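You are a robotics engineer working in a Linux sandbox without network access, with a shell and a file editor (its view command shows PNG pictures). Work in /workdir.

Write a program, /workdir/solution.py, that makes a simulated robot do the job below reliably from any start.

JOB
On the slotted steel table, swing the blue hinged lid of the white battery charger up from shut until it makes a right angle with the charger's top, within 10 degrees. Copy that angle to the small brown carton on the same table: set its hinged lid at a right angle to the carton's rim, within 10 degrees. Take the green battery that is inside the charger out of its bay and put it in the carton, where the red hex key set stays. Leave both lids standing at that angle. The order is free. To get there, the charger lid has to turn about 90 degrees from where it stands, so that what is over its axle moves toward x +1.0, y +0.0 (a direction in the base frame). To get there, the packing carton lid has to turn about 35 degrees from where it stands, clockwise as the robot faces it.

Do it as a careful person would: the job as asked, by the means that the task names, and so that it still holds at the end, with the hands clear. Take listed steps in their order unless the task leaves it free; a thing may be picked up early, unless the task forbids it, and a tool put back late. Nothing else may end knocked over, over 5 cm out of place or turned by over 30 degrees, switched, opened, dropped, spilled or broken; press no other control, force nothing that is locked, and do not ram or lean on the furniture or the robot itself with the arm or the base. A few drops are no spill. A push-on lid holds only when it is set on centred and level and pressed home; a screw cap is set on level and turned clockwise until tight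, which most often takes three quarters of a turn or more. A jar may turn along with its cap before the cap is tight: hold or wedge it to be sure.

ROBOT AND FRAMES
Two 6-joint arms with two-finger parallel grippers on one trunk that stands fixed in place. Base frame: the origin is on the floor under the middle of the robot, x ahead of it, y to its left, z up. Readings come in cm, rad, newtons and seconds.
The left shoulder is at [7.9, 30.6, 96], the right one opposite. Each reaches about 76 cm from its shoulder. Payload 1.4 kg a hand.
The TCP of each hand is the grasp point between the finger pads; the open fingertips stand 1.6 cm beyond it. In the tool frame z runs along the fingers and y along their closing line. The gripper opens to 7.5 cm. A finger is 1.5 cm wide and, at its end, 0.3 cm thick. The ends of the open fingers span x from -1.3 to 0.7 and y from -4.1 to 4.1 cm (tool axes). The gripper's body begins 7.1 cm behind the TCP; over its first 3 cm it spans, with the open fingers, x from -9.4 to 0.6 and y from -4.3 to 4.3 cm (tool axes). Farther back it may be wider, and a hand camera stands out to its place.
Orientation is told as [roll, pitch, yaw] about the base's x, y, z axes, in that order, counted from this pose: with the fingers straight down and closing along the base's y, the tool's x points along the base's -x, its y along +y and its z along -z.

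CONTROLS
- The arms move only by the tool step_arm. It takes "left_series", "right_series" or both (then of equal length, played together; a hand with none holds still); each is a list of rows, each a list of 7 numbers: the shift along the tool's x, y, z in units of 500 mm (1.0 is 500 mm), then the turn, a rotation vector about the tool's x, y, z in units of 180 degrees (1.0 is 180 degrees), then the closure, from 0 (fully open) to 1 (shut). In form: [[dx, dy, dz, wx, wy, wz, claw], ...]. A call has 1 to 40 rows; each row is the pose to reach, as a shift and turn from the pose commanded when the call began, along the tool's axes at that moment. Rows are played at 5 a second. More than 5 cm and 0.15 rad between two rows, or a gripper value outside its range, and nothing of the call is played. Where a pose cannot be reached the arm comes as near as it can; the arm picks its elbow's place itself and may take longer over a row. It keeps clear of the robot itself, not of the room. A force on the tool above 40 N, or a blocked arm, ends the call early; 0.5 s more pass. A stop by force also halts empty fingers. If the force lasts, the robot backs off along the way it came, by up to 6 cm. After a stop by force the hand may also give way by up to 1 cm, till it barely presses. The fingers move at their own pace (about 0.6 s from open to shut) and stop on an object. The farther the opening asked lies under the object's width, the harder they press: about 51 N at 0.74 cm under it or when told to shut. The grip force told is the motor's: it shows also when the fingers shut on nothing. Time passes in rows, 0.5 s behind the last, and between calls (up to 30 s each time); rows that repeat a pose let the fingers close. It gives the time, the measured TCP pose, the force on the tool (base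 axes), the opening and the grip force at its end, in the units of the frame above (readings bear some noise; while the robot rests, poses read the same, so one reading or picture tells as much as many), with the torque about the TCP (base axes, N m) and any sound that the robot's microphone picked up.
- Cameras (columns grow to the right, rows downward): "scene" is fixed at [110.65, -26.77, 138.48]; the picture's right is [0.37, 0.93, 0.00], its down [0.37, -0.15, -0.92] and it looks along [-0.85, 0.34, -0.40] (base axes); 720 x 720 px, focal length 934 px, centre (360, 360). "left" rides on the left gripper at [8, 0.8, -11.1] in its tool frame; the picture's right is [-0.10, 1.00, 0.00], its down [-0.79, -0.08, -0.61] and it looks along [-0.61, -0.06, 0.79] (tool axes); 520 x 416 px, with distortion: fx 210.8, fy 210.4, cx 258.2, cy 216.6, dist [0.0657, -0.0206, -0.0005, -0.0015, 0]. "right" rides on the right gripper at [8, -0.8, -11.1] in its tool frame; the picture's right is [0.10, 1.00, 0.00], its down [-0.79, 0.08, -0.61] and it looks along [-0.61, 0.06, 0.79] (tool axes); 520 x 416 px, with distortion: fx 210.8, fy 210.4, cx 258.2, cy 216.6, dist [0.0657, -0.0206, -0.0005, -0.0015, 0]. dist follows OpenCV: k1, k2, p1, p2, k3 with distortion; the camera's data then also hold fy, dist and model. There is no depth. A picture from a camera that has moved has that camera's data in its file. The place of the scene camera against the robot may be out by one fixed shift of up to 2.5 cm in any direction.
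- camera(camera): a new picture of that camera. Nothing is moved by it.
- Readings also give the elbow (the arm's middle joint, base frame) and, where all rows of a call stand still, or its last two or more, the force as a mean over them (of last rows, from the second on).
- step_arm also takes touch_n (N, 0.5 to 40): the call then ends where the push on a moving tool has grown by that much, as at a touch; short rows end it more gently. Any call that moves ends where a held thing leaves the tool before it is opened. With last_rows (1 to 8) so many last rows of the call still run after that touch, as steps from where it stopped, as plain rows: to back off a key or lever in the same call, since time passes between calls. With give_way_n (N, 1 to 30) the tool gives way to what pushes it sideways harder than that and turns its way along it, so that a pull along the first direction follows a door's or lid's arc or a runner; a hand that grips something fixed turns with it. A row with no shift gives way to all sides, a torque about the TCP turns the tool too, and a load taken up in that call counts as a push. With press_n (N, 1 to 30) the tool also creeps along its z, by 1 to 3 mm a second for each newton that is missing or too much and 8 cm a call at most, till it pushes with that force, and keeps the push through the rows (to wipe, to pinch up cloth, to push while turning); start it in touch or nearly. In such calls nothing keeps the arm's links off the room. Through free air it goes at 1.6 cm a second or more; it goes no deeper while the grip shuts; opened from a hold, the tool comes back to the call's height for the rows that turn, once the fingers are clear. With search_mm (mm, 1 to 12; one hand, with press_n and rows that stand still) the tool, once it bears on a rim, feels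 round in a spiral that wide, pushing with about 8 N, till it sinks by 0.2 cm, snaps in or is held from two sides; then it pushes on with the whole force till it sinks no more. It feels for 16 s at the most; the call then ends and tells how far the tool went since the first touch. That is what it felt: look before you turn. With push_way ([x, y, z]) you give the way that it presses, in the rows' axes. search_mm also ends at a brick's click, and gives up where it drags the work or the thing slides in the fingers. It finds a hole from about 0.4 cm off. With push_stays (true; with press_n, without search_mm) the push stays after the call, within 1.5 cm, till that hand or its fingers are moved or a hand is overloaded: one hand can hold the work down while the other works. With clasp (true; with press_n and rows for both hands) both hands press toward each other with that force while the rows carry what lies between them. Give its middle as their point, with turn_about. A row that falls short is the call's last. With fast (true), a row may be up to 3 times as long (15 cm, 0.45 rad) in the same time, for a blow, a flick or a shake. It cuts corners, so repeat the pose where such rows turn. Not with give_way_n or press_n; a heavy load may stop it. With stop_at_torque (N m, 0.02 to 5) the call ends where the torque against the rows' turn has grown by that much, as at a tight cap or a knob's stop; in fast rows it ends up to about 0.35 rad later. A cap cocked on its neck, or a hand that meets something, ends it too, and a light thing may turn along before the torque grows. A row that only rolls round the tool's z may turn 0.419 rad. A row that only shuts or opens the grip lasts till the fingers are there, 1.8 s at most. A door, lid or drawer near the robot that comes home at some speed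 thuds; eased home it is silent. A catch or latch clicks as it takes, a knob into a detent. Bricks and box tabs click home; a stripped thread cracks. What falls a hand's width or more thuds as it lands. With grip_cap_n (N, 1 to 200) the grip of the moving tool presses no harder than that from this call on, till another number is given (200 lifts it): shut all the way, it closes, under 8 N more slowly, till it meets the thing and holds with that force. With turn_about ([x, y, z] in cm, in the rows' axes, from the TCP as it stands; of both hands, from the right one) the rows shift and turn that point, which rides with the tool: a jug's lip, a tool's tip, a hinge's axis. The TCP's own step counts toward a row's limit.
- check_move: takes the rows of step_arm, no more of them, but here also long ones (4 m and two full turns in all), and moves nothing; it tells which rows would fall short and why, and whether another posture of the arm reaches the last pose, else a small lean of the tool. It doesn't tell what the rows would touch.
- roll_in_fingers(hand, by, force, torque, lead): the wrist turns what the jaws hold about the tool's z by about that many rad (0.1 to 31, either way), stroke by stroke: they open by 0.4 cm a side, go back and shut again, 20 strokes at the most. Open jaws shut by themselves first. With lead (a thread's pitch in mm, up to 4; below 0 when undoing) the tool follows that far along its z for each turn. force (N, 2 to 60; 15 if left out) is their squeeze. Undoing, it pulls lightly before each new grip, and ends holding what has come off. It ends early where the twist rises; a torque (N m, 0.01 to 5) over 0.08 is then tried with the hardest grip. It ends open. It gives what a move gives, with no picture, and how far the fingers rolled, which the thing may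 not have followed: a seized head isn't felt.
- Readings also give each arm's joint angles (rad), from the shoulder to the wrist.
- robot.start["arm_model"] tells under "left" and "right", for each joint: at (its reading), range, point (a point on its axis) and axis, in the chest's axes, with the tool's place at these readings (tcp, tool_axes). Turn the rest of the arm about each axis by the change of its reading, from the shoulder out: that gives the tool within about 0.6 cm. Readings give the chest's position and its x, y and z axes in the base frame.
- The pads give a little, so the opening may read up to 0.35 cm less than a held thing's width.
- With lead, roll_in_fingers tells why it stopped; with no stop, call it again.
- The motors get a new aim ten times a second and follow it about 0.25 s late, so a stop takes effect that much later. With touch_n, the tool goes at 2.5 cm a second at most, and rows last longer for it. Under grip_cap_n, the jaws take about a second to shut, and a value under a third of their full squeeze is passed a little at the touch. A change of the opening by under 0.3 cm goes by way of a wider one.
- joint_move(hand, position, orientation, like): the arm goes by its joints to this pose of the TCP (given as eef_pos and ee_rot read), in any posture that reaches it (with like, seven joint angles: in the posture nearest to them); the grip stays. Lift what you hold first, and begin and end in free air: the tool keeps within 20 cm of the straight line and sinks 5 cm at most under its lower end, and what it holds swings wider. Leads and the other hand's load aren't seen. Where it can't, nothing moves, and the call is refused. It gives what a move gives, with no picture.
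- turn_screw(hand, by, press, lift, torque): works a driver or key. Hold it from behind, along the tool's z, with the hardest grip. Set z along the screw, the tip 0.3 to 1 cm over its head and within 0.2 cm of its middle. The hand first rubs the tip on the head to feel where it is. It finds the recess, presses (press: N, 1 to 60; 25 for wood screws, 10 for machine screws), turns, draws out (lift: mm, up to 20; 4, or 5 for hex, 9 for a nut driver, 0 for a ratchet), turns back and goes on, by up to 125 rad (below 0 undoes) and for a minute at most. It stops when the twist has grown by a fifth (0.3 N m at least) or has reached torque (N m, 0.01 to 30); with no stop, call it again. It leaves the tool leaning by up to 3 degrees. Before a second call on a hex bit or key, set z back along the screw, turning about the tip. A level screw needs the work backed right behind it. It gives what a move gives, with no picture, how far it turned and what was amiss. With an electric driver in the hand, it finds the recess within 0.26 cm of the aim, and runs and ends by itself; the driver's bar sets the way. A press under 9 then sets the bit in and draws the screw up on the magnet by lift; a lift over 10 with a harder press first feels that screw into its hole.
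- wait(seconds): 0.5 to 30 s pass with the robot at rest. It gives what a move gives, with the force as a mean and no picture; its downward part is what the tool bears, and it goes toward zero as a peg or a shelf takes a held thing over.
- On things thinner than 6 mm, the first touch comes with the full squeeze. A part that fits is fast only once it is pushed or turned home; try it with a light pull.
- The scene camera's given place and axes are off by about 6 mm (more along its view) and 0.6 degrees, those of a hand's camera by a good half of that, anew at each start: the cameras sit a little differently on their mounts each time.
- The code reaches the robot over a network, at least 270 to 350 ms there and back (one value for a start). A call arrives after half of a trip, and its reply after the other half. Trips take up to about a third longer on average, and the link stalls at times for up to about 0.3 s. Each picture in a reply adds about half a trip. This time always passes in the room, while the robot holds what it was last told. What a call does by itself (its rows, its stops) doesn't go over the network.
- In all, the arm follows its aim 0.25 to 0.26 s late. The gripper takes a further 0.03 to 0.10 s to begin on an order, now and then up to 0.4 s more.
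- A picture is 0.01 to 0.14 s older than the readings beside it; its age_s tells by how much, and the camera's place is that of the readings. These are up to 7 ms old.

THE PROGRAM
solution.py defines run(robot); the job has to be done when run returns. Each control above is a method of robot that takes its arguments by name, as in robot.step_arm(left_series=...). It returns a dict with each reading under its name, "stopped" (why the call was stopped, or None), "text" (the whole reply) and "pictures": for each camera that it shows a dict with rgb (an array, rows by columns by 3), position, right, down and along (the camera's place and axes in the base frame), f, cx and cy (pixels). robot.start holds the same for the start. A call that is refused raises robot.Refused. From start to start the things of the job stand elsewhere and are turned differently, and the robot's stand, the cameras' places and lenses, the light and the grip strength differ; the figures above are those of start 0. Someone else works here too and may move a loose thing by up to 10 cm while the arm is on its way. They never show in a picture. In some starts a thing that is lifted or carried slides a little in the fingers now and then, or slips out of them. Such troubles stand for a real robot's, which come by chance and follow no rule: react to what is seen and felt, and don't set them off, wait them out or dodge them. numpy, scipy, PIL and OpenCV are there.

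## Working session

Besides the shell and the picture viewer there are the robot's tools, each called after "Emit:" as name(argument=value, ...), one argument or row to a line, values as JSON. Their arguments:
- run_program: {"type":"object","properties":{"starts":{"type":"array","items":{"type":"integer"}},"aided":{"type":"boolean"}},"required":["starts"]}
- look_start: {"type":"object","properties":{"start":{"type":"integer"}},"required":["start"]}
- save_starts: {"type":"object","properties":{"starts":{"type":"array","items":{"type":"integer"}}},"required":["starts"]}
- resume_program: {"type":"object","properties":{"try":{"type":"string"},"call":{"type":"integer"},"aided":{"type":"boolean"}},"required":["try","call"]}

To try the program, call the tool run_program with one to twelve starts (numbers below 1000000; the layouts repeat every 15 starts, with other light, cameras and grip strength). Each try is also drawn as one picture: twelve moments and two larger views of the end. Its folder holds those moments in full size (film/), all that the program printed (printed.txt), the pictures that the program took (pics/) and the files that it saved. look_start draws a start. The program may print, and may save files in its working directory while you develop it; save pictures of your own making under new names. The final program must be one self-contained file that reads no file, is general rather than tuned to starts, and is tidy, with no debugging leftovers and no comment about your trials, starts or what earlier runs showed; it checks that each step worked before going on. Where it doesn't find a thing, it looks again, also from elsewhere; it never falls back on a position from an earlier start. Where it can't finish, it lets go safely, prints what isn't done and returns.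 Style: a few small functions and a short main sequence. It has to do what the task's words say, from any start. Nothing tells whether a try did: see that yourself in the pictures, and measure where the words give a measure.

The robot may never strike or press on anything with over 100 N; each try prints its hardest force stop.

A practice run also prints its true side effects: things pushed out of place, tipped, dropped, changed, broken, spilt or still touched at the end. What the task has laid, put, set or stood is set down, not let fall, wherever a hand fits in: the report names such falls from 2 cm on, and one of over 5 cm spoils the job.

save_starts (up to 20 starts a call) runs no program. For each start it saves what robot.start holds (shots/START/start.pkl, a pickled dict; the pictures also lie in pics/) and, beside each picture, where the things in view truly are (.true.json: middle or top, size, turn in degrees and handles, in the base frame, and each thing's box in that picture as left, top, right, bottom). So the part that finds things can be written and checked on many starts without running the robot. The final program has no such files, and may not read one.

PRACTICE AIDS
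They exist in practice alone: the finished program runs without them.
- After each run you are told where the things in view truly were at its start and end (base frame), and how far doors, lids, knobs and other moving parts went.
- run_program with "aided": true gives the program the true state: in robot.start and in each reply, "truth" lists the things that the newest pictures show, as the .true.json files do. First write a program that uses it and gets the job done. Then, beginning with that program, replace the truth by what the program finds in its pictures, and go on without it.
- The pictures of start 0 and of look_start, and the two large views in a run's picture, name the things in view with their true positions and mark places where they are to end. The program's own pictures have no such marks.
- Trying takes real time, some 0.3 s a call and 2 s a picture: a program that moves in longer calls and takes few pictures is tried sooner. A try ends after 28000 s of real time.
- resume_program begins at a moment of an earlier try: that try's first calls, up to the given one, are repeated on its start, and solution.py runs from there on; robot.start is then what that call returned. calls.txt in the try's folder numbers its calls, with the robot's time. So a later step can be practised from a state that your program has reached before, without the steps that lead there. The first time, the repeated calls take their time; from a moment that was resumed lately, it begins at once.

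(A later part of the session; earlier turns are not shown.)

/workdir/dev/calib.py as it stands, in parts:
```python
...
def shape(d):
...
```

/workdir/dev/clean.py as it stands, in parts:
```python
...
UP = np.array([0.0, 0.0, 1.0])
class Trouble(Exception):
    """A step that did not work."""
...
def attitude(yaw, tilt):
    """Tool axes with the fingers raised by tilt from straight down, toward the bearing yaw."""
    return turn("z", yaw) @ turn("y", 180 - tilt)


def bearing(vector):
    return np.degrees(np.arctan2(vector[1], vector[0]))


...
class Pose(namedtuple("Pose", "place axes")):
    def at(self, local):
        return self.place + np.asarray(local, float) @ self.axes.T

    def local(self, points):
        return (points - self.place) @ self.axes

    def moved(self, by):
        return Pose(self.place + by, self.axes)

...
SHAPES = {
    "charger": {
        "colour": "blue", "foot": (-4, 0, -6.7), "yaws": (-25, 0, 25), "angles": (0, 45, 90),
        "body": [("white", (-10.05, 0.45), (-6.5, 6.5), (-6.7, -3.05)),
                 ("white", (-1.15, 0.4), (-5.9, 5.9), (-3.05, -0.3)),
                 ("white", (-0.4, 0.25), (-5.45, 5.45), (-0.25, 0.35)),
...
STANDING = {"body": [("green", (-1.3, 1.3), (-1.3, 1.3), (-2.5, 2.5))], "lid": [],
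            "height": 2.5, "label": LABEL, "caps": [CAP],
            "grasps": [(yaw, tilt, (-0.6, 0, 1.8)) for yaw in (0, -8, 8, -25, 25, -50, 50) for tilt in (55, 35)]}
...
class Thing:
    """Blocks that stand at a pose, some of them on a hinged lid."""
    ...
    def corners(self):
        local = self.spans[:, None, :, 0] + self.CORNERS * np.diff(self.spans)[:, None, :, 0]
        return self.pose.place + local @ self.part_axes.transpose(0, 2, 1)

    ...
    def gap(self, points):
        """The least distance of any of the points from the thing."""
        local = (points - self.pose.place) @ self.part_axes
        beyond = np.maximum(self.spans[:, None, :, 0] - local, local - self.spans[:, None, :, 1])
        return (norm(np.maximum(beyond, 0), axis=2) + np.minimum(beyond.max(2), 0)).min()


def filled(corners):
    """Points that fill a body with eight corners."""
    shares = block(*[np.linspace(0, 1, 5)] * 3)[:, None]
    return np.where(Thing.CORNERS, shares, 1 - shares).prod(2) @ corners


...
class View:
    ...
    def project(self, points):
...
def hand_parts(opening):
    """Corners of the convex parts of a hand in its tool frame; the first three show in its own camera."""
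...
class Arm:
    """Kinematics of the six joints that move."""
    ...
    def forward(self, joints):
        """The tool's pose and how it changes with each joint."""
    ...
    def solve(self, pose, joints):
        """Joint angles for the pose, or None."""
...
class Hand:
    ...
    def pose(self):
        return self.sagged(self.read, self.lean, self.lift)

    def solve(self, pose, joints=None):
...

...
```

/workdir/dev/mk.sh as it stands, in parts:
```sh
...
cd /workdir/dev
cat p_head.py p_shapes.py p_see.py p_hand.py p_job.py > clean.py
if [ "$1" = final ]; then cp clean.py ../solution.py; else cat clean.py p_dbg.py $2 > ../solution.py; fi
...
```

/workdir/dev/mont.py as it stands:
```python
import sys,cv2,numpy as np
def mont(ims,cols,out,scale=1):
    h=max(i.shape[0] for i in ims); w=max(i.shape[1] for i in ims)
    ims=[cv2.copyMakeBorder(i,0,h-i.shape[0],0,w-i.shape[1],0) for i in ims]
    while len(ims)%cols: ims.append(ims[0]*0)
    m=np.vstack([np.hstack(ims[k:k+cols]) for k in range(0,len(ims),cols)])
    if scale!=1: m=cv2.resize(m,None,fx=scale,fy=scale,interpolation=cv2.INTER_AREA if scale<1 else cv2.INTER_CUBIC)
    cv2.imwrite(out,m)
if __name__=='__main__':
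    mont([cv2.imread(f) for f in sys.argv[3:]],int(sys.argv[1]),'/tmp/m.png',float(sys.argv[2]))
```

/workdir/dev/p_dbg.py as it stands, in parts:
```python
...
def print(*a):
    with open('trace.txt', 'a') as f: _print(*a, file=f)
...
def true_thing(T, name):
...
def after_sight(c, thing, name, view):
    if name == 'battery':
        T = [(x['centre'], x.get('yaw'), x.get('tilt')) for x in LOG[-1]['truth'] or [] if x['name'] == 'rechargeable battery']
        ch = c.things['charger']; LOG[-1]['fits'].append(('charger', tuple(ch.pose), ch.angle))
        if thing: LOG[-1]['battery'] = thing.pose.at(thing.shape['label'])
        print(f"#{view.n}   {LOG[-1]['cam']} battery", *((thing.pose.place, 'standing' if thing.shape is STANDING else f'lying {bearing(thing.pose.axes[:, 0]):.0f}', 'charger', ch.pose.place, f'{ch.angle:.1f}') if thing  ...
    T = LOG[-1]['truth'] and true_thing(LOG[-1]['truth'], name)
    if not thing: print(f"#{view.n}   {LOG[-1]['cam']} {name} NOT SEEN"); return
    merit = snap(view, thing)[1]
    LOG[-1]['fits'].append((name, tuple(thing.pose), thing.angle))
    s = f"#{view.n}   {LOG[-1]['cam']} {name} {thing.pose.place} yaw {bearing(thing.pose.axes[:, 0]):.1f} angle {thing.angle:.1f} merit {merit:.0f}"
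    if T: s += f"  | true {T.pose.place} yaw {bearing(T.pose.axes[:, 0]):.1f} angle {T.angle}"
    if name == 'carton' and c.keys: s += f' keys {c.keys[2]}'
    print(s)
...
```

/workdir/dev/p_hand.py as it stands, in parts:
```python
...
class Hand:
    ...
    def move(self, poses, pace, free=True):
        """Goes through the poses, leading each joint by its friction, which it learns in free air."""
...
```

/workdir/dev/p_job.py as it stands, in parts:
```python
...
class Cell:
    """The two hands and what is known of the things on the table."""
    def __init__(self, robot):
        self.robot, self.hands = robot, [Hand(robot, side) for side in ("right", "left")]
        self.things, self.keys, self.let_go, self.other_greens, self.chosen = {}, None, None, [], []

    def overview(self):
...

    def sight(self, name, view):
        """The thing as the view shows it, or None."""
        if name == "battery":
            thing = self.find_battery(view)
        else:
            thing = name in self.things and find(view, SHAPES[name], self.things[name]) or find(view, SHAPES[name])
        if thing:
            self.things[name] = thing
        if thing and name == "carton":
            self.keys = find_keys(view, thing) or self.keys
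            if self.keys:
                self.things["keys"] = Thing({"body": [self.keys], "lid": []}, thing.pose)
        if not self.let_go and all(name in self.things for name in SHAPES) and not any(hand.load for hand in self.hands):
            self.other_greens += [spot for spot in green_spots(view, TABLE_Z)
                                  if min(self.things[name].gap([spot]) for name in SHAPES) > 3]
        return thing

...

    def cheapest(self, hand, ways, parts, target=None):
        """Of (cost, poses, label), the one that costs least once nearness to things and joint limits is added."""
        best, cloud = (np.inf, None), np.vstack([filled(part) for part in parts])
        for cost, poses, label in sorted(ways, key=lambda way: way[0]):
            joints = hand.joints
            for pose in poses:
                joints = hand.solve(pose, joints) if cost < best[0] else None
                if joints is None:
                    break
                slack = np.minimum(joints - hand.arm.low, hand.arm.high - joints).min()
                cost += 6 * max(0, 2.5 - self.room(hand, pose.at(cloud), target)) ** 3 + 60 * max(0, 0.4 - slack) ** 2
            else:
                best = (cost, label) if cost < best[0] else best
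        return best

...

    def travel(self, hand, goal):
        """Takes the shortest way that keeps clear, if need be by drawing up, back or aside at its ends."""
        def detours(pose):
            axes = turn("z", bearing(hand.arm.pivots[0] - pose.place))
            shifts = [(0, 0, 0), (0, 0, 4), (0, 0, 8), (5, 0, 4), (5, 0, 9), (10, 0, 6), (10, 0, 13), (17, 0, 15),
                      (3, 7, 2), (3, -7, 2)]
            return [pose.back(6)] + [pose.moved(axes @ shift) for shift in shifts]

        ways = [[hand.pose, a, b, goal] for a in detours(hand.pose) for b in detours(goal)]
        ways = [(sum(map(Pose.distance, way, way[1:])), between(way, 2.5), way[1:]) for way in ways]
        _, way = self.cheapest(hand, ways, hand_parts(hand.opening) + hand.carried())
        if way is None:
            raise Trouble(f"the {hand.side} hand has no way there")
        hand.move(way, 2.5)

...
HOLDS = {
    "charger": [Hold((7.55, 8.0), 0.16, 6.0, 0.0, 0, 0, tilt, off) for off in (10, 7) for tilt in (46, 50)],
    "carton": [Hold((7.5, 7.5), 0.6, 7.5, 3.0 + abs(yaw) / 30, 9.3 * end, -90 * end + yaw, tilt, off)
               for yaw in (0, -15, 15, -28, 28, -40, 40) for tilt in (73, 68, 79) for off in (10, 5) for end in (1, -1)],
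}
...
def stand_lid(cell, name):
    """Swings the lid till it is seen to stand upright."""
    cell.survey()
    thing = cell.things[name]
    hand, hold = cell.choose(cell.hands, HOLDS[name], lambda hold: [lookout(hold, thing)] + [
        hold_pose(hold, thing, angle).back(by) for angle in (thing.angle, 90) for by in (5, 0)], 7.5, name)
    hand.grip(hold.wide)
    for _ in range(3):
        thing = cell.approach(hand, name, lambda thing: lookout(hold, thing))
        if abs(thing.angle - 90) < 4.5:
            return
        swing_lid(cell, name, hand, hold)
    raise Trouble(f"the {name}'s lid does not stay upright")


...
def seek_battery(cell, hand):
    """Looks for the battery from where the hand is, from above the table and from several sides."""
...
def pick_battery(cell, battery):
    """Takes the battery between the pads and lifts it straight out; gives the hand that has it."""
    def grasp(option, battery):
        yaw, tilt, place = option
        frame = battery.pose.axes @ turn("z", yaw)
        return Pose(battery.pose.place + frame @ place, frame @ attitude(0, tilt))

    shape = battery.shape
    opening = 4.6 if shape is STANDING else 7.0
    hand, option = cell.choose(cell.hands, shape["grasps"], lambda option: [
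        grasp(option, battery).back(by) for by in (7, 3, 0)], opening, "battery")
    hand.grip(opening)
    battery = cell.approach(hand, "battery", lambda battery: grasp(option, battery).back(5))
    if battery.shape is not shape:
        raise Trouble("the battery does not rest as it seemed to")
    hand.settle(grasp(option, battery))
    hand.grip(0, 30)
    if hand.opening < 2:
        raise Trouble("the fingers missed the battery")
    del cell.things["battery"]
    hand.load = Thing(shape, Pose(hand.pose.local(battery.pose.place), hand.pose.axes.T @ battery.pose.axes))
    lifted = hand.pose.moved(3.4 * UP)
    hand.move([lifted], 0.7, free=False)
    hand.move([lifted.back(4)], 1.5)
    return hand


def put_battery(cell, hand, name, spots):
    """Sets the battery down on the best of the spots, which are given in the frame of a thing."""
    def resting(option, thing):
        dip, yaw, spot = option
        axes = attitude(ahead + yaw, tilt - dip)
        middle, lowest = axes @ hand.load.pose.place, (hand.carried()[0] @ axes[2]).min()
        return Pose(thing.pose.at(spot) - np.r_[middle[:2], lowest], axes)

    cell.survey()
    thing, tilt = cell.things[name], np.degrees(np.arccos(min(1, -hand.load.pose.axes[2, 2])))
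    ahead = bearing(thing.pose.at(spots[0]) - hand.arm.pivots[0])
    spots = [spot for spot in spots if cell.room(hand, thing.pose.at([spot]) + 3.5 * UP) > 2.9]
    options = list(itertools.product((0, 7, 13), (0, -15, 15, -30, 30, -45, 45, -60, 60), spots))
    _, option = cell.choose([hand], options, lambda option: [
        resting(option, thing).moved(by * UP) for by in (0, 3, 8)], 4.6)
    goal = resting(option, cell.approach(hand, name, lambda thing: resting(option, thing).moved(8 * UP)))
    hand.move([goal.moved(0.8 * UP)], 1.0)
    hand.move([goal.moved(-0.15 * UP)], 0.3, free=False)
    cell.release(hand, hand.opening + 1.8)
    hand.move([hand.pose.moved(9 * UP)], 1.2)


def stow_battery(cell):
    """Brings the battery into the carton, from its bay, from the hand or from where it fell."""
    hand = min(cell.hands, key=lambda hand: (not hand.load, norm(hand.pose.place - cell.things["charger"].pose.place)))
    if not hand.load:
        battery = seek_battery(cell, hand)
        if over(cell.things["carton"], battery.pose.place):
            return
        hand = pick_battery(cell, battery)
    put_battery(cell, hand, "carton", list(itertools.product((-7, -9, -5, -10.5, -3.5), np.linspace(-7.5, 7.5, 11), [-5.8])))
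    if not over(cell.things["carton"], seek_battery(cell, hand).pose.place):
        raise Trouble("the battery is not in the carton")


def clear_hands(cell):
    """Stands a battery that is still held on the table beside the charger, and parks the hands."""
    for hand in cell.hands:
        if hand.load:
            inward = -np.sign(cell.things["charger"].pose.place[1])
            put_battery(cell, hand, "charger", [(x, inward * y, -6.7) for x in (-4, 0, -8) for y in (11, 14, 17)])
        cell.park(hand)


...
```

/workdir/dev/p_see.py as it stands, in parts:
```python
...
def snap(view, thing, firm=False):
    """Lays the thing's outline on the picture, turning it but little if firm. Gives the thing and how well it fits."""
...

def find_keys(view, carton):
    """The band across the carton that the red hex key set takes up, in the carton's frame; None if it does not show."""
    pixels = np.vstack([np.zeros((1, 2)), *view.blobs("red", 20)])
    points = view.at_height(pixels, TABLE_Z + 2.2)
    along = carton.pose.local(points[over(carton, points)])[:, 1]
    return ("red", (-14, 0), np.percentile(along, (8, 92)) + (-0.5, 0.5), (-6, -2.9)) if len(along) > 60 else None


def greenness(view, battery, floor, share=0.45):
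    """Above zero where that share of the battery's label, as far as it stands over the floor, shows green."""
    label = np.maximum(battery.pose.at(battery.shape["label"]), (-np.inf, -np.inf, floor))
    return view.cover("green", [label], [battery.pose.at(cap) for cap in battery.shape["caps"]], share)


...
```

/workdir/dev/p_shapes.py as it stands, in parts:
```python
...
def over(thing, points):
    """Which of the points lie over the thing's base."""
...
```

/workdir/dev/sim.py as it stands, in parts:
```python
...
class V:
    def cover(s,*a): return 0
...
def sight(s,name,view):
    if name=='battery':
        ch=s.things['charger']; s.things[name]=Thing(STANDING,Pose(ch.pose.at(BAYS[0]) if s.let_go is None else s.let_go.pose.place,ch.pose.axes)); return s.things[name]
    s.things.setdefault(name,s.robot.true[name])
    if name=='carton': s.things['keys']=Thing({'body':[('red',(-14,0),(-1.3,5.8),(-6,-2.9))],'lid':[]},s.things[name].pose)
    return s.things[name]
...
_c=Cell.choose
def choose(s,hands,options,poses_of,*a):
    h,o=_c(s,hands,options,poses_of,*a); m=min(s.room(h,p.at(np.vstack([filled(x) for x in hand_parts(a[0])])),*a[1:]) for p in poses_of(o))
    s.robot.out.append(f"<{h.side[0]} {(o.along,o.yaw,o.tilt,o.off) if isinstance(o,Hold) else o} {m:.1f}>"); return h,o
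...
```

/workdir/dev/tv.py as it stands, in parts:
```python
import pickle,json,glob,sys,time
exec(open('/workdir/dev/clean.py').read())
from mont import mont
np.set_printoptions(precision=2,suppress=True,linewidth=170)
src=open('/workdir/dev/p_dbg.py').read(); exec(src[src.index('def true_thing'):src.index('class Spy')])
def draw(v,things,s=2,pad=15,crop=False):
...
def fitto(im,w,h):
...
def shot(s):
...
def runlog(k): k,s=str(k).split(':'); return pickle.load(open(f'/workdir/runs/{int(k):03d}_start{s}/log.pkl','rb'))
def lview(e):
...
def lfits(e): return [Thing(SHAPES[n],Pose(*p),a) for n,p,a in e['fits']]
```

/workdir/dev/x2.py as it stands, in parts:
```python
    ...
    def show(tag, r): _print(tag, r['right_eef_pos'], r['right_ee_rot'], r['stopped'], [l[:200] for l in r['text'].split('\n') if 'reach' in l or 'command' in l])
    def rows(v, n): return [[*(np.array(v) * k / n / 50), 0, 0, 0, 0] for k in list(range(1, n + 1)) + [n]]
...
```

```bash
cd /workdir/dev; cat > /tmp/q.py <<'E'
import sys; sys.path.insert(0,'/workdir/dev')
from tv import *
cloud=np.vstack([filled(x) for x in hand_parts(4.3)])
for s in map(int,sys.argv[1:]):
    st,T=shot(s); ca=true_thing(T,'carton'); ch=true_thing(T,'charger'); ch=Thing(ch.shape,ch.pose,90); keys=Thing({'body':[('red',(-14,0),(1.4,5.6),(-6,-2.9))],'lid':[]},ca.pose)
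    a=Arm(st,'right'); rows=[]
    g=Pose(np.array([-.6,0,1.8]),attitude(0,55)); load=Thing(STANDING,Pose(g.local(np.zeros(3)),g.axes.T))
    for dip,yaw,x,y in itertools.product((-5,0,7,13,19),range(-60,61,10),(-10.5,-9,-7,-5,-3.5),(-7.5,-6,-4.5,-3,-2,-1,7.5,8)):
        ahead=bearing(ca.pose.at((-7,0,0))-a.pivots[0]); axes=attitude(ahead+yaw,55-dip)
        mid,low=axes@load.pose.place,(load.corners()[0]@axes[2]).min()
        p=Pose(ca.pose.at((x,y,-5.8))-np.r_[mid[:2],low],axes); pts=p.at(cloud)
        r=min(pts[:,2].min()-85,ca.gap(pts),keys.gap(pts),ch.gap(pts))
        if r<.5: continue
        r=min(r,*(ca.gap(pts+k*UP) for k in (1.5,3,5)))
        q=a.solve(p,a.zero); q2=None if q is None else a.solve(p.moved(7*UP),q)
        if q2 is not None: rows.append((round(r,1),dip,yaw,x,y,round(q2[2],2)))
    print(s,ca.pose.place,round(bearing(ca.pose.axes[:,0])),str(sorted(rows,reverse=True)[:5]).replace('np.float64',''))
E
python3 /tmp/q.py 0 2 8 3 10 12
```

```text
0 [45.1 19.3 91.1] 120 [((1.1), 13, -10, -9, -1, (0.51)), ((1.1), 0, -20, -7, -1, (1.13)), ((1.1), 0, -20, -9, -1, (1.18)), ((1.0), 0, -10, -5, -1, (1.14)), ((1.0), 0, -10, -7, -1, (1.2))]
2 [50.  24.7 91.1] 94 [((0.9), 0, 10, -7, -2, (0.63)), ((0.9), 0, 10, -7, -3, (0.44)), ((0.7), 0, 10, -7, -1, (0.76)), ((0.6), 7, -40, -9, 7.5, (0.69))]
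8 [55.6 17.1 91.1] 92 [((1.0), 0, -40, -9, -1, (0.47)), ((0.9), 13, -40, -9, 7.5, (0.6)), ((0.9), 0, 20, -7, -2, (0.68)), ((0.9), 0, 20, -7, -3, (0.49)), ((0.9), 0, -30, -7, -1, (0.6))]
3 [58.4 10.4 91.1] 79 [((1.7), 7, 20, -7, -3, (0.46)), ((1.5), 7, 10, -7, -3, (0.65)), ((1.5), 0, 20, -5, -3, (0.82)), ((1.3), 7, 10, -7, -2, (0.77)), ((1.2), 7, 20, -7, -2, (0.64))]
10 [56.5 18.6 91.1] 66 [((1.5), 0, 10, -5, -3, (0.62)), ((1.5), 0, 10, -5, -4.5, (0.44)), ((1.5), 0, 0, -5, -3, (0.69)), ((1.5), 0, 0, -5, -4.5, (0.56)), ((1.2), 7, 0, -7, -2, (0.45))]
12 [48.  17.8 91.1] 66 [((2.8), 13, 10, -7, -4.5, (0.86)), ((2.7), 7, 10, -5, -4.5, (0.99)), ((2.5), 13, 20, -7, -4.5, (0.76)), ((2.5), 13, 10, -5, -4.5, (0.61)), ((2.5), 13, 0, -7, -4.5, (0.91))]
```

```bash
cd /workdir/dev; cat > /tmp/q.py <<'E'
import sys; sys.path.insert(0,'/workdir/dev')
from tv import *
ims=[]
for k,n in (('11:105',28),('10:2',None),('11:111',None),('10:3',None)):
    L=runlog(k)
    es=[e for e in L if e['cam']!='scene' and any(f[0]=='carton' for f in e['fits'])][:1]+[e for e in L if e['cam']=='scene'][:1]
    for e in es:
        v=lview(e); ca=[t for t in lfits(e) if t.shape is SHAPES['carton']][0]
        keys=Thing({'body':[('red',(-12.25,-1.75),(1.7,5.3),(-5.8,-3.0))],'lid':[]},ca.pose)
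        c=keys.corners()[0]; px=v.project(c); s=4
        im=cv2.resize(np.clip(v.rgb,0,255).astype(np.uint8)[:,:,::-1],None,fx=s,fy=s,interpolation=cv2.INTER_CUBIC)
        for a,b in Thing.EDGES: cv2.line(im,tuple(((px[a]+.5)*s).astype(int)),tuple(((px[b]+.5)*s).astype(int)),(0,255,255),1)
        lo=np.maximum(px.min(0)-25,0)*s; hi=(px.max(0)+25)*s
        ims.append(fitto(im[int(lo[1]):int(hi[1]),int(lo[0]):int(hi[0])],470,376))
mont(ims,4,'/tmp/m.png')
E
python3 /tmp/q.py
```

```text
(no output)
```

View /tmp/m.png

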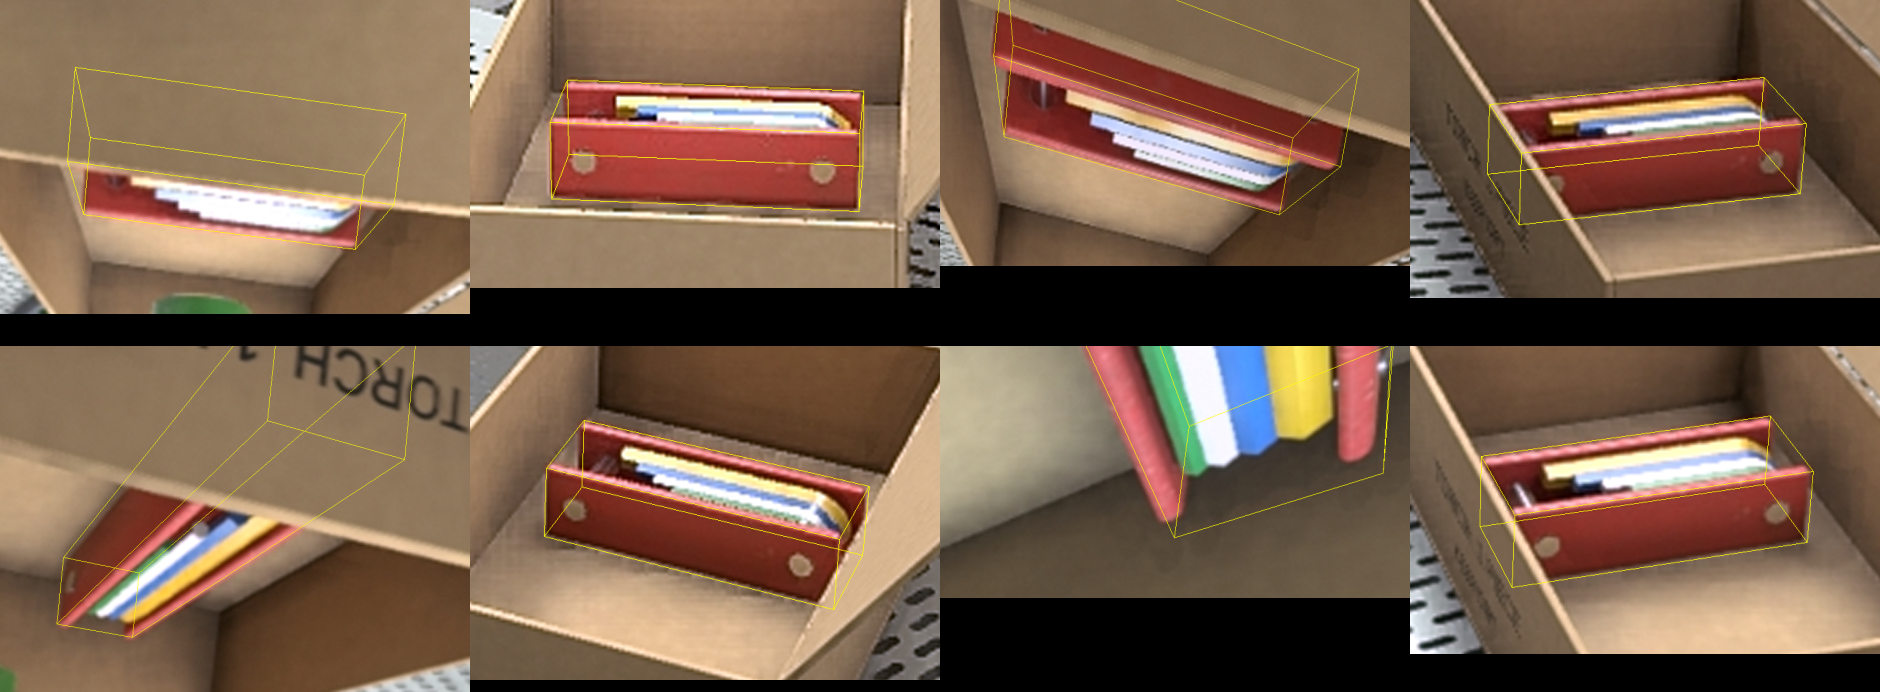

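```bash
cd /workdir/dev; cat > ed.py <<'E'
def sub(f,a,b):
    s=open(f).read(); assert s.count(a)==1,(f,a,s.count(a)); open(f,'w').write(s.replace(a,b))
def cut(f,a,b,new):
    s=open(f).read(); i=s.index(a); j=s.index(b,i); open(f,'w').write(s[:i]+new+s[j:])
H='p_hand.py'; J='p_job.py'; V='p_see.py'; S='p_shapes.py'; D='p_dbg.py'
E
python3 - <<'E'
from ed import *
cut(V,"def find_keys","def greenness",'''def find_keys(view, carton):
    """The shape, in the carton's frame, of the room that the red hex key set may take up; None if it does not show."""
    def spanning(places):
        return {"body": [("red", (-12.3, -1.7), (min(places) - 1.8, max(places) + 1.8), (-5.8, -3.0))], "lid": []}

    places = np.arange(-9, 9.1, 0.3)
    reds = np.array([view.cover("red", Thing(spanning([y]), carton.pose).corners(), share=0) for y in places])
    return spanning(places[reds > 0.98 * reds.max()]) if reds.max() > 60 else None


''')
sub(J,'''            self.keys = find_keys(view, thing) or self.keys
            if self.keys:
                self.things["keys"] = Thing({"body": [self.keys], "lid": []}, thing.pose)
''','''            keys = find_keys(view, thing) or "keys" in self.things and self.things["keys"].shape
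            self.things.update({"keys": Thing(keys, thing.pose)} if keys else {})
''')
sub(J,"self.things, self.keys, self.let_go, self.other_greens, self.chosen = {}, None, None, [], []","self.things, self.let_go, self.other_greens, self.chosen = {}, None, [], []")
cut(J,"    def cheapest","    def travel",'''    def nearest(self, name):
        """The hands, first the one whose shoulder is nearer to the thing."""
        return sorted(self.hands, key=lambda hand: self.things[name].gap([hand.arm.pivots[0]]))

    def cheapest(self, hand, ways, parts, target=None, least=-np.inf):
        """Of (cost, poses, label), the one that costs least once nearness to things and joint limits is added."""
        best, cloud = (np.inf, None), np.vstack([filled(part) for part in parts])
        for cost, poses, label in sorted(ways, key=lambda way: way[0]):
            joints = hand.joints
            for pose in poses:
                room = self.room(hand, pose.at(cloud), target) if cost < best[0] else least
                joints = hand.solve(pose, joints) if room > least else None
                if joints is None:
                    break
                slack = np.minimum(joints - hand.arm.low, hand.arm.high - joints).min()
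                cost += 6 * max(0, 2.5 - room) ** 3 + 60 * max(0, 0.4 - slack) ** 2
            else:
                best = (cost, label) if cost < best[0] else best
        return best

    def choose(self, hands, options, poses_of, opening, **limits):
        """The hand and the option that suit best; earlier ones and untried ones are preferred."""
        def best_of(hand):
            ways = [(6 * hands.index(hand) + 4 * k / len(options) + 8 * self.chosen.count((hand, option)),
                     poses_of(option), (hand, option)) for k, option in enumerate(options)]
            return self.cheapest(hand, ways, hand_parts(opening), **limits)

        _, choice = min(map(best_of, hands), key=lambda best: best[0])
        if choice is None:
            raise Trouble("there is no room or reach for the hand")
        self.chosen.append(choice)
        return choice

''')
sub(J,"cell.choose(cell.hands, HOLDS[name]","cell.choose(cell.nearest(name), HOLDS[name]")
sub(J,"for by in (5, 0)], 7.5, name)","for by in (5, 0)], 7.5, target=name)")
sub(J,'cell.choose(cell.hands, shape["grasps"]','cell.choose(cell.nearest("carton"), shape["grasps"]')
sub(J,'opening, "battery")','opening, target="battery")')
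sub(J,"for by in (0, 3, 8)], 4.6)","for by in (0, 3, 8)], 4.4, least=0.8)")
sub(J,"hand.move([hand.pose.moved(9 * UP)], 1.2)","hand.move([goal.moved(7.5 * UP)], 1.2)")
cut(J,"def stow_battery","def clear_hands",'''def stow_battery(cell):
    """Brings the battery into the carton from its bay, or from where it fell or was stood for the other hand."""
    if cell.let_go or any(hand.load for hand in cell.hands):
        clear_hands(cell)
    battery = seek_battery(cell, cell.nearest("charger")[0])
    if not over(cell.things["carton"], battery.pose.place):
        hand = pick_battery(cell, battery)
        put_battery(cell, hand, "carton", list(itertools.product((-7, -9, -5, -10.5, -3.5), range(-8, 9), [-5.8])))
        if not over(cell.things["carton"], seek_battery(cell, hand).pose.place):
            raise Trouble("the battery is not in the carton")


''')
sub(D,"    if name == 'carton' and c.keys: s += f' keys {c.keys[2]}'","    if name == 'carton' and 'keys' in c.things: s += f\" keys {c.things['keys'].spans[0, 1]}\"")
sub('sim.py',"(-1.3,5.8)","(1.5,5.5)")
sub('sim.py',"def choose(s,hands,options,poses_of,*a):\n    h,o=_c(s,hands,options,poses_of,*a);","def choose(s,hands,options,poses_of,*a,**k):\n    h,o=_c(s,hands,options,poses_of,*a,**k);")
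sub('sim.py',"*a[1:])","k.get('target'))")
E
./mk.sh dev; cat > t1.py <<'E'
from tv import *
class Fake:
    def __init__(s,st): s.start=st
    def camera(s,camera): return s.start
for s in map(int,sys.argv[1:]):
    st,T=shot(s); t0=time.time(); c=Cell(Fake(st)); t1=time.time()
    v=c.overview(); out=[]
    for n in SHAPES:
        th=c.sight(n,v); tr=true_thing(T,n)
        out+=[n,th.pose.place-tr.pose.place,round((bearing(th.pose.axes[:,0])-bearing(tr.pose.axes[:,0])+180)%360-180,1),round(th.angle-tr.angle,1),'%d'%snap(v,th)[1]] if th and tr else [n,th and 'no truth', 'true' if tr else 'hidden']
    print(s,np.array(st['pictures']['scene']['position']).round(),*out,'keys' in c.things and c.things['keys'].spans[0,1],round(time.time()-t1,1))
E
(python3 t1.py $(seq 0 34) | cut -c1-140 > /tmp/t1.txt &) ; python3 sim.py 0 0 | sed 's/np.float64//g' | cut -c1-4,43-320; cat /tmp/t1.txt | awk '{print $1, $(NF-2),$(NF-1)}' | tr '\n' ' '
```

```text
913 clean.py
0  <r (0, 55, (-0.6, 0, 1.8)) 0.4> r2.6 stow_battery: there is no room or reach for the hand l2.0 <r (7, 0, (-4, (14.0), -6.7)) 2.7> r2.9 r2.8 <l (-50, 35, (-0.6, 0, 1.8)) 2.4> l2.7 <l (0, 45, (-7, -7, -5.8)) 2.2> l3.0 l2.1 <l (9.3, -90, 68, 5) 3.1> l2.2 l2.3 l4.1 l1.6 minx 10 39s
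1  <r (0, 55, (-0.6, 0, 1.8)) 0.4> r2.6 <r (7, 30, (-5, -4, -5.8)) 2.7> r2.9 r5.5 l1.9 <l (9.3, -75, 68, 5) 3.7> l3.9 l3.0 l3.7 l2.4 minx 11 10s
2  <r (0, 55, (-0.6, 0, 1.8)) 0.4> r2.6 <r (0, 15, (-7, -2, -5.8)) 0.9> r3.2 r6.5 l2.2 <l (9.3, -75, 68, 10) 5.7> l5.5 l3.5 l3.9 l5.7 minx 13 18s
3  <r (0, 55, (-0.6, 0, 1.8)) 0.4> r2.6 <r (7, 15, (-7, -3, -5.8)) 1.5> r3.2 r6.9 l1.8 <l (9.3, -90, 73, 10) 4.1> l7.6 l3.8 l4.2 l8.2 minx 16 14s
4  <r (0, 55, (-0.6, 0, 1.8)) 0.4> r2.6 <r (7, 15, (-7, -3, -5.8)) 1.6> r2.8 r5.4 l1.8 <l (9.3, -90, 73, 10) 4.1> l7.6 l3.8 l4.2 l8.2 minx 16 15s
5  <r (0, 55, (-0.6, 0, 1.8)) 0.4> r2.6 <r (7, 0, (-5, -4, -5.8)) 2.7> r2.7 r5.5 l1.9 <l (9.3, -75, 73, 10) 5.5> l9.0 l3.7 l4.0 l8.1 minx 16 12s
6  <r (0, 55, (-0.6, 0, 1.8)) 0.4> r2.6 <r (7, 0, (-5, -4, -5.8)) 2.3> r2.5 r5.5 l1.9 <l (9.3, -62, 73, 10) 6.0> l9.0 l3.7 l3.8 l8.1 minx 16 12s
7  <r (0, 55, (-0.6, 0, 1.8)) 0.4> r2.6 <r (7, 0, (-5, -5, -5.8)) 2.5> r2.4 r5.5 l2.0 <l (9.3, -75, 73, 10) 5.5> l9.0 l3.7 l4.0 l8.1 minx 16 11s
8  <r (0, 55, (-0.6, 0, 1.8)) 0.4> r2.6 <r (0, 15, (-7, -2, -5.8)) 0.9> r1.9 r3.9 l2.6 <l (9.3, -90, 68, 10) 5.3> l7.6 l3.6 l4.1 l7.9 minx 16 14s
9  <r (0, 55, (-0.6, 0, 1.8)) 0.4> r2.6 <r (13, 30, (-7, -5, -5.8)) 2.1> r2.5 r5.5 l1.9 <r (9.3, -90, 68, 10) 5.3> r7.7 r3.6 r4.1 r7.4 minx 16 10s
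10  <r (0, 55, (-0.6, 0, 1.8)) 0.4> r2.6 <r (0, 15, (-5, -3, -5.8)) 1.5> r3.2 r6.8 l1.8 <l (9.3, -90, 73, 10) 4.1> l7.6 l3.8 l4.2 l8.2 minx 16 16s
11  <r (0, 55, (-0.6, 0, 1.8)) 0.4> r2.6 <r (7, -15, (-5, -4, -5.8)) 2.4> r2.5 r5.4 l2.0 <l (9.3, -62, 68, 10) 7.3> l9.0 l3.5 l3.7 l8.1 minx 16 10s
12  <r (0, 55, (-0.6, 0, 1.8)) 0.4> r2.6 <r (7, 15, (-5, -5, -5.8)) 2.6> r1.8 r5.5 l-0.1 <l (9.3, -90, 68, 10) 5.3> l5.3 l3.6 l4.1 l5.3 minx 12 11s
13  <r (0, 55, (-0.6, 0, 1.8)) 0.4> r2.6 <r (7, 15, (-5, -5, -5.8)) 2.3> r3.0 r5.5 l1.9 <l (9.3, -90, 68, 10) 5.3> l6.1 l3.6 l4.1 l6.1 minx 13 9s
14  <r (0, 55, (-0.6, 0, 1.8)) 0.4> r2.6 <r (7, 15, (-5, -4, -5.8)) 2.4> r2.7 r5.5 l2.4 <l (9.3, -90, 73, 10) 4.1> l7.6 l3.8 l4.2 l8.2 minx 16 10s
```

```bash
cd /workdir/dev; cat /tmp/t1.txt | awk '{print $1, $(NF-2),$(NF-1)}' | tr '\n' ' '; cat > /tmp/q.py <<'E'
import sys; sys.path.insert(0,'/workdir/dev')
from tv import *
for s in (12,27,1,13):
    st,T=shot(s); ca=true_thing(T,'carton'); a=Arm(st,'left'); p=a.forward(np.array(st['left_joint angles'])[Arm.JOINTS])[0]
    print(s,p.place,ca.pose.place,[round(ca.gap(p.at(filled(x))),1) for x in hand_parts(7.5)])
E
python3 /tmp/q.py
```

```text
12 [49.79 30.05 88.84] [48.  17.8 91.1] [np.float64(10.2), np.float64(2.8), np.float64(1.0), np.float64(3.9), np.float64(1.3), np.float64(-0.1), np.float64(0.3)]
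27 [49.8  30.04 88.84] [48.  17.8 91.1] [np.float64(10.2), np.float64(2.8), np.float64(1.0), np.float64(3.9), np.float64(1.3), np.float64(-0.1), np.float64(0.3)]
1 [39.57 29.99 88.57] [44.3  8.4 91.1] [np.float64(16.4), np.float64(8.6), np.float64(6.8), np.float64(9.3), np.float64(8.1), np.float64(8.7), np.float64(9.3)]
13 [39.43 30.17 89.22] [49.6 15.3 91.1] [np.float64(10.2), np.float64(2.0), np.float64(0.4), np.float64(2.2), np.float64(0.9), np.float64(9.7), np.float64(2.7)]
```

```bash
cd /workdir/dev; python3 t1.py $(seq 0 34) | awk '{print $1, $(NF-2),$(NF-1)}' | tr '\n' ' '
```

```text
0 [1.8 5.4] 1 [1.2 5.4] 2 [1.2 5.7] 3 [1.5 5.4] 4 [1.2 5.4] 5 [1.5 5.7] 6 [1.8 5.4] 7 [1.2 5.4] 8 [1.5 5.4] 9 [1.2 5.4] 10 [1.5 5.7] 11 [1.5 5.7] 12 [1.2 5.7] 13 [1.2 5.7] 14 [1.2 5.7] 15 [1.5 5.4] 16 [1.2 5.7] 17 [1.8 5.4] 18 [1.2 5.7] 19 [1.2 5.4] 20 [1.5 5.7] 21 6. ] 22 [1.2 5.7] 23 [1.5 5.7] 24 [1.5 5.4] 25 [1.8 5.7] 26 [1.5 5.4] 27 [1.8 5.7] 28 [0.9 5.7] 29 [1.5 5.4] 30 [1.8 5.4] 31 [1.2 5.7] 32 [1.8 5.4] 33 [1.2 5.4] 34 [1.2 5.7] 
```

Emit:
run_program(
  starts=[120,122,126,131],
  aided=true,
)

```text
start 120: the program ran to its end; ended at 390 s after 126 calls; force stops 0; side effects: none; picture: runs/014_start120/film.png
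truly, at the start (base frame, cm): charger lid middle [56.0, -17.0, 91.2], turned to 0.1 degrees (shut 0.0, open 105.0); packing carton lid middle [43.0, 23.1, 97.6], turned to 125.0 degrees (shut 0.0, open 125.0); packing carton middle [48.6, 13.2, 88.0], turned 30.0 degrees; battery charger middle [55.2, -17.0, 88.2], turned -90.0 degrees; battery charger cord middle [67.9, -20.9, 86.5]; hex key set middle [45.6, 11.5, 86.7], turned -60.0 degrees; alkaline battery middle [69.3, 20.8, 87.9], turned -140.0 degrees; alkaline battery middle [69.3, 15.1, 87.9], turned -115.0 degrees; battery tray middle [74.5, 18.0, 85.8], turned -88.0 degrees; limit switch roller lever middle [79.3, 56.6, 87.6], turned to -0.0 degrees (shut 0.0, open 9.0); rechargeable battery middle [74.5, 14.9, 87.9], turned -65.0 degrees
truly, at the end (base frame, cm): charger lid middle [59.6, -17.0, 95.8], turned to 88.0 degrees (shut 0.0, open 105.0); packing carton lid middle [45.1, 19.3, 98.9], turned to 90.9 degrees (shut 0.0, open 125.0); rechargeable battery middle [55.0, 16.8, 87.8], turned 21.0 degrees; packing carton middle [48.6, 13.2, 88.0], turned 30.0 degrees; hex key set middle [45.6, 11.5, 86.7], turned -60.0 degrees; second sprung charger contact middle [59.6, -20.1, 95.7], slid to -0.0 (shut 0.0, open 0.2); battery charger middle [55.5, -16.8, 88.2], turned -94.0 degrees; first sprung charger contact middle [60.0, -14.1, 95.7], slid to -0.0 (shut 0.0, open 0.2); battery charger cord middle [67.9, -21.2, 86.6]; alkaline battery middle [69.3, 20.8, 87.9], turned -140.0 degrees
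truly, parts that move: charger lid turns from 0 (shut) to 105 (open) degrees: 0.1 at the start, 0.1 to 105 on the way, 88 at the end; packing carton lid turns from 0 (shut) to 125 (open) degrees: 125 at the start, 90.9 to 125 on the way, 90.9 at the end; limit switch roller lever turns from 0 (shut) to 9 (open) degrees: -0 at the start, -0 to -0 on the way, -0 at the end; first sprung charger contact slides from 0 (shut) to 2 (open) mm: -0 at the start, -0 to -0 on the way, -0 at the end; second sprung charger contact slides from 0 (shut) to 2 (open) mm: -0 at the start, -0 to -0 on the way, -0 at the end
stow_battery: there is no room or reach for the hand
stow_battery: the battery does not rest as it seemed to
stow_battery: the battery does not rest as it seemed to
Done: standing the charger's lid upright
Done: standing the carton's lid upright
Done: putting the battery in the carton
Done: clearing the hands

start 122: the program ran to its end; ended at 265 s after 91 calls; force stops 0; side effects: none; picture: runs/014_start122/film.png
truly, at the start (base frame, cm): charger lid middle [56.0, -17.0, 91.2], turned to 0.1 degrees (shut 0.0, open 105.0); packing carton lid middle [49.6, 29.1, 97.6], turned to 125.0 degrees (shut 0.0, open 125.0); packing carton middle [50.5, 17.7, 88.0], turned 4.0 degrees; battery charger middle [55.2, -17.0, 88.2], turned -90.0 degrees; hex key set middle [47.0, 17.4, 86.7], turned -86.0 degrees; battery charger cord middle [67.9, -20.9, 86.5]; alkaline battery middle [69.3, 20.8, 87.9], turned -140.0 degrees; alkaline battery middle [69.3, 15.1, 87.9], turned -115.0 degrees; battery tray middle [74.5, 18.0, 85.8], turned -88.0 degrees; limit switch roller lever middle [79.3, 56.6, 87.6], turned to -0.0 degrees (shut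 0.0, open 9.0); rechargeable battery middle [74.5, 14.9, 87.9], turned -65.0 degrees
truly, at the end (base frame, cm): charger lid middle [59.2, -17.0, 95.7], turned to 86.9 degrees (shut 0.0, open 105.0); packing carton lid middle [50.0, 24.8, 98.9], turned to 91.3 degrees (shut 0.0, open 125.0); rechargeable battery middle [57.4, 18.2, 87.8], turned -61.0 degrees; packing carton middle [50.5, 17.7, 88.0], turned 4.0 degrees; hex key set middle [47.1, 17.4, 86.7], turned -86.0 degrees; second sprung charger contact middle [59.4, -20.0, 95.7], slid to -0.0 (shut 0.0, open 0.2); battery charger middle [55.2, -16.9, 88.2], turned -91.0 degrees; first sprung charger contact middle [59.5, -14.0, 95.7], slid to -0.0 (shut 0.0, open 0.2); battery charger cord middle [67.8, -20.9, 86.5]; alkaline battery middle [69.3, 20.8, 87.9], turned -140.0 degrees; alkaline battery middle [69.3, 15.1, 87.9], turned -115.0 degrees
truly, parts that move: charger lid turns from 0 (shut) to 105 (open) degrees: 0.1 at the start, 0 to 87 on the way, 86.9 at the end; packing carton lid turns from 0 (shut) to 125 (open) degrees: 125 at the start, 91.3 to 125 on the way, 91.3 at the end; limit switch roller lever turns from 0 (shut) to 9 (open) degrees: -0 at the start, -0 to -0 on the way, -0 at the end; second sprung charger contact slides from 0 (shut) to 2 (open) mm: -0 at the start, -0 to -0 on the way, -0 at the end; first sprung charger contact slides from 0 (shut) to 2 (open) mm: -0 at the start, -0 to -0 on the way, -0 at the end
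stow_battery: the right hand does not find the carton
Done: standing the charger's lid upright
Done: standing the carton's lid upright
Done: putting the battery in the carton
Done: clearing the hands

start 126: the program ran to its end; ended at 166 s after 69 calls; force stops 0; side effects: none; picture: runs/014_start126/film.png
truly, at the start (base frame, cm): charger lid middle [56.0, -22.0, 91.2], turned to 0.1 degrees (shut 0.0, open 105.0); packing carton lid middle [58.7, 9.9, 97.6], turned to 125.0 degrees (shut 0.0, open 125.0); packing carton middle [48.3, 5.3, 88.0], turned -66.0 degrees; battery charger middle [55.2, -22.0, 88.2], turned -90.0 degrees; hex key set middle [46.9, 8.5, 86.7], turned -156.0 degrees; battery charger cord middle [67.9, -25.9, 86.5]; alkaline battery middle [69.3, 15.8, 87.9], turned -140.0 degrees; alkaline battery middle [69.3, 10.1, 87.9], turned -115.0 degrees; battery charger plug middle [77.9, -30.0, 87.1], turned -90.0 degrees; battery tray middle [74.5, 13.0, 85.8], turned -88.0 degrees; rechargeable battery middle [74.5, 9.9, 87.9], turned -65.0 degrees; alkaline battery middle [79.7, 15.4, 87.9], turned -40.0 degrees; zinc carbon battery middle [79.7, 9.7, 87.9], turned -15.0 degrees
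truly, at the end (base frame, cm): charger lid middle [59.3, -22.0, 95.8], turned to 89.6 degrees (shut 0.0, open 105.0); packing carton lid middle [54.6, 8.1, 98.9], turned to 90.1 degrees (shut 0.0, open 125.0); rechargeable battery middle [51.3, 2.7, 87.8], turned -57.0 degrees; packing carton middle [48.3, 5.3, 88.0], turned -66.0 degrees; second sprung charger contact middle [59.6, -25.0, 95.7], slid to -0.0 (shut 0.0, open 0.2); battery charger middle [55.2, -22.0, 88.2], turned -90.0 degrees; first sprung charger contact middle [59.5, -19.0, 95.7], slid to -0.0 (shut 0.0, open 0.2); hex key set middle [46.9, 8.5, 86.7], turned -156.0 degrees; battery charger cord middle [67.8, -25.9, 86.5]
truly, parts that move: charger lid turns from 0 (shut) to 105 (open) degrees: 0.1 at the start, 0.1 to 89.7 on the way, 89.6 at the end; packing carton lid turns from 0 (shut) to 125 (open) degrees: 125 at the start, 90.1 to 125 on the way, 90.1 at the end; first sprung charger contact slides from 0 (shut) to 2 (open) mm: -0 at the start, -0 to -0 on the way, -0 at the end; second sprung charger contact slides from 0 (shut) to 2 (open) mm: -0 at the start, -0 to -0 on the way, -0 at the end
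Done: standing the charger's lid upright
Done: standing the carton's lid upright
Done: putting the battery in the carton
Done: clearing the hands

start 131: the program ran to its end; ended at 157 s after 60 calls; force stops 0; side effects: none; picture: runs/014_start131/film.png
truly, at the start (base frame, cm): charger lid middle [56.0, -22.0, 91.2], turned to 0.1 degrees (shut 0.0, open 105.0); packing carton lid middle [60.8, 4.9, 97.6], turned to 125.0 degrees (shut 0.0, open 125.0); packing carton middle [49.5, 3.4, 88.0], turned -82.0 degrees; battery charger middle [55.2, -22.0, 88.2], turned -90.0 degrees; hex key set middle [49.0, 6.9, 86.7], turned -172.0 degrees; alkaline battery middle [69.3, 15.8, 87.9], turned -140.0 degrees; alkaline battery middle [69.3, 10.1, 87.9], turned -115.0 degrees; battery tray middle [74.5, 13.0, 85.8], turned -88.0 degrees; rechargeable battery middle [74.5, 9.9, 87.9], turned -65.0 degrees; zinc carbon battery middle [79.7, 9.7, 87.9], turned -15.0 degrees
truly, at the end (base frame, cm): charger lid middle [59.3, -22.0, 95.8], turned to 87.8 degrees (shut 0.0, open 105.0); packing carton lid middle [56.4, 4.3, 98.9], turned to 90.1 degrees (shut 0.0, open 125.0); rechargeable battery middle [51.0, 0.4, 87.8], turned -83.0 degrees; packing carton middle [49.5, 3.4, 88.0], turned -82.0 degrees; second sprung charger contact middle [59.5, -25.0, 95.7], slid to -0.0 (shut 0.0, open 0.2); battery charger middle [55.3, -21.9, 88.2], turned -91.0 degrees; first sprung charger contact middle [59.6, -19.0, 95.7], slid to -0.0 (shut 0.0, open 0.2); hex key set middle [49.0, 6.8, 86.7], turned -172.0 degrees; battery charger cord middle [67.8, -26.0, 86.5]
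truly, parts that move: charger lid turns from 0 (shut) to 105 (open) degrees: 0.1 at the start, 0 to 88.6 on the way, 87.8 at the end; packing carton lid turns from 0 (shut) to 125 (open) degrees: 125 at the start, 90.1 to 125 on the way, 90.1 at the end; second sprung charger contact slides from 0 (shut) to 2 (open) mm: -0 at the start, -0 to -0 on the way, -0 at the end; first sprung charger contact slides from 0 (shut) to 2 (open) mm: -0 at the start, -0 to -0 on the way, -0 at the end; limit switch roller lever turns from 0 (shut) to 9 (open) degrees: -0 at the start, -0 to -0 on the way, -0 at the end; blue torch switch slides from 0 (shut) to 7 (open) mm: 0 at the start, 0 to 0 on the way, 0 at the end
Done: standing the charger's lid upright
Done: standing the carton's lid upright
Done: putting the battery in the carton
Done: clearing the hands
```

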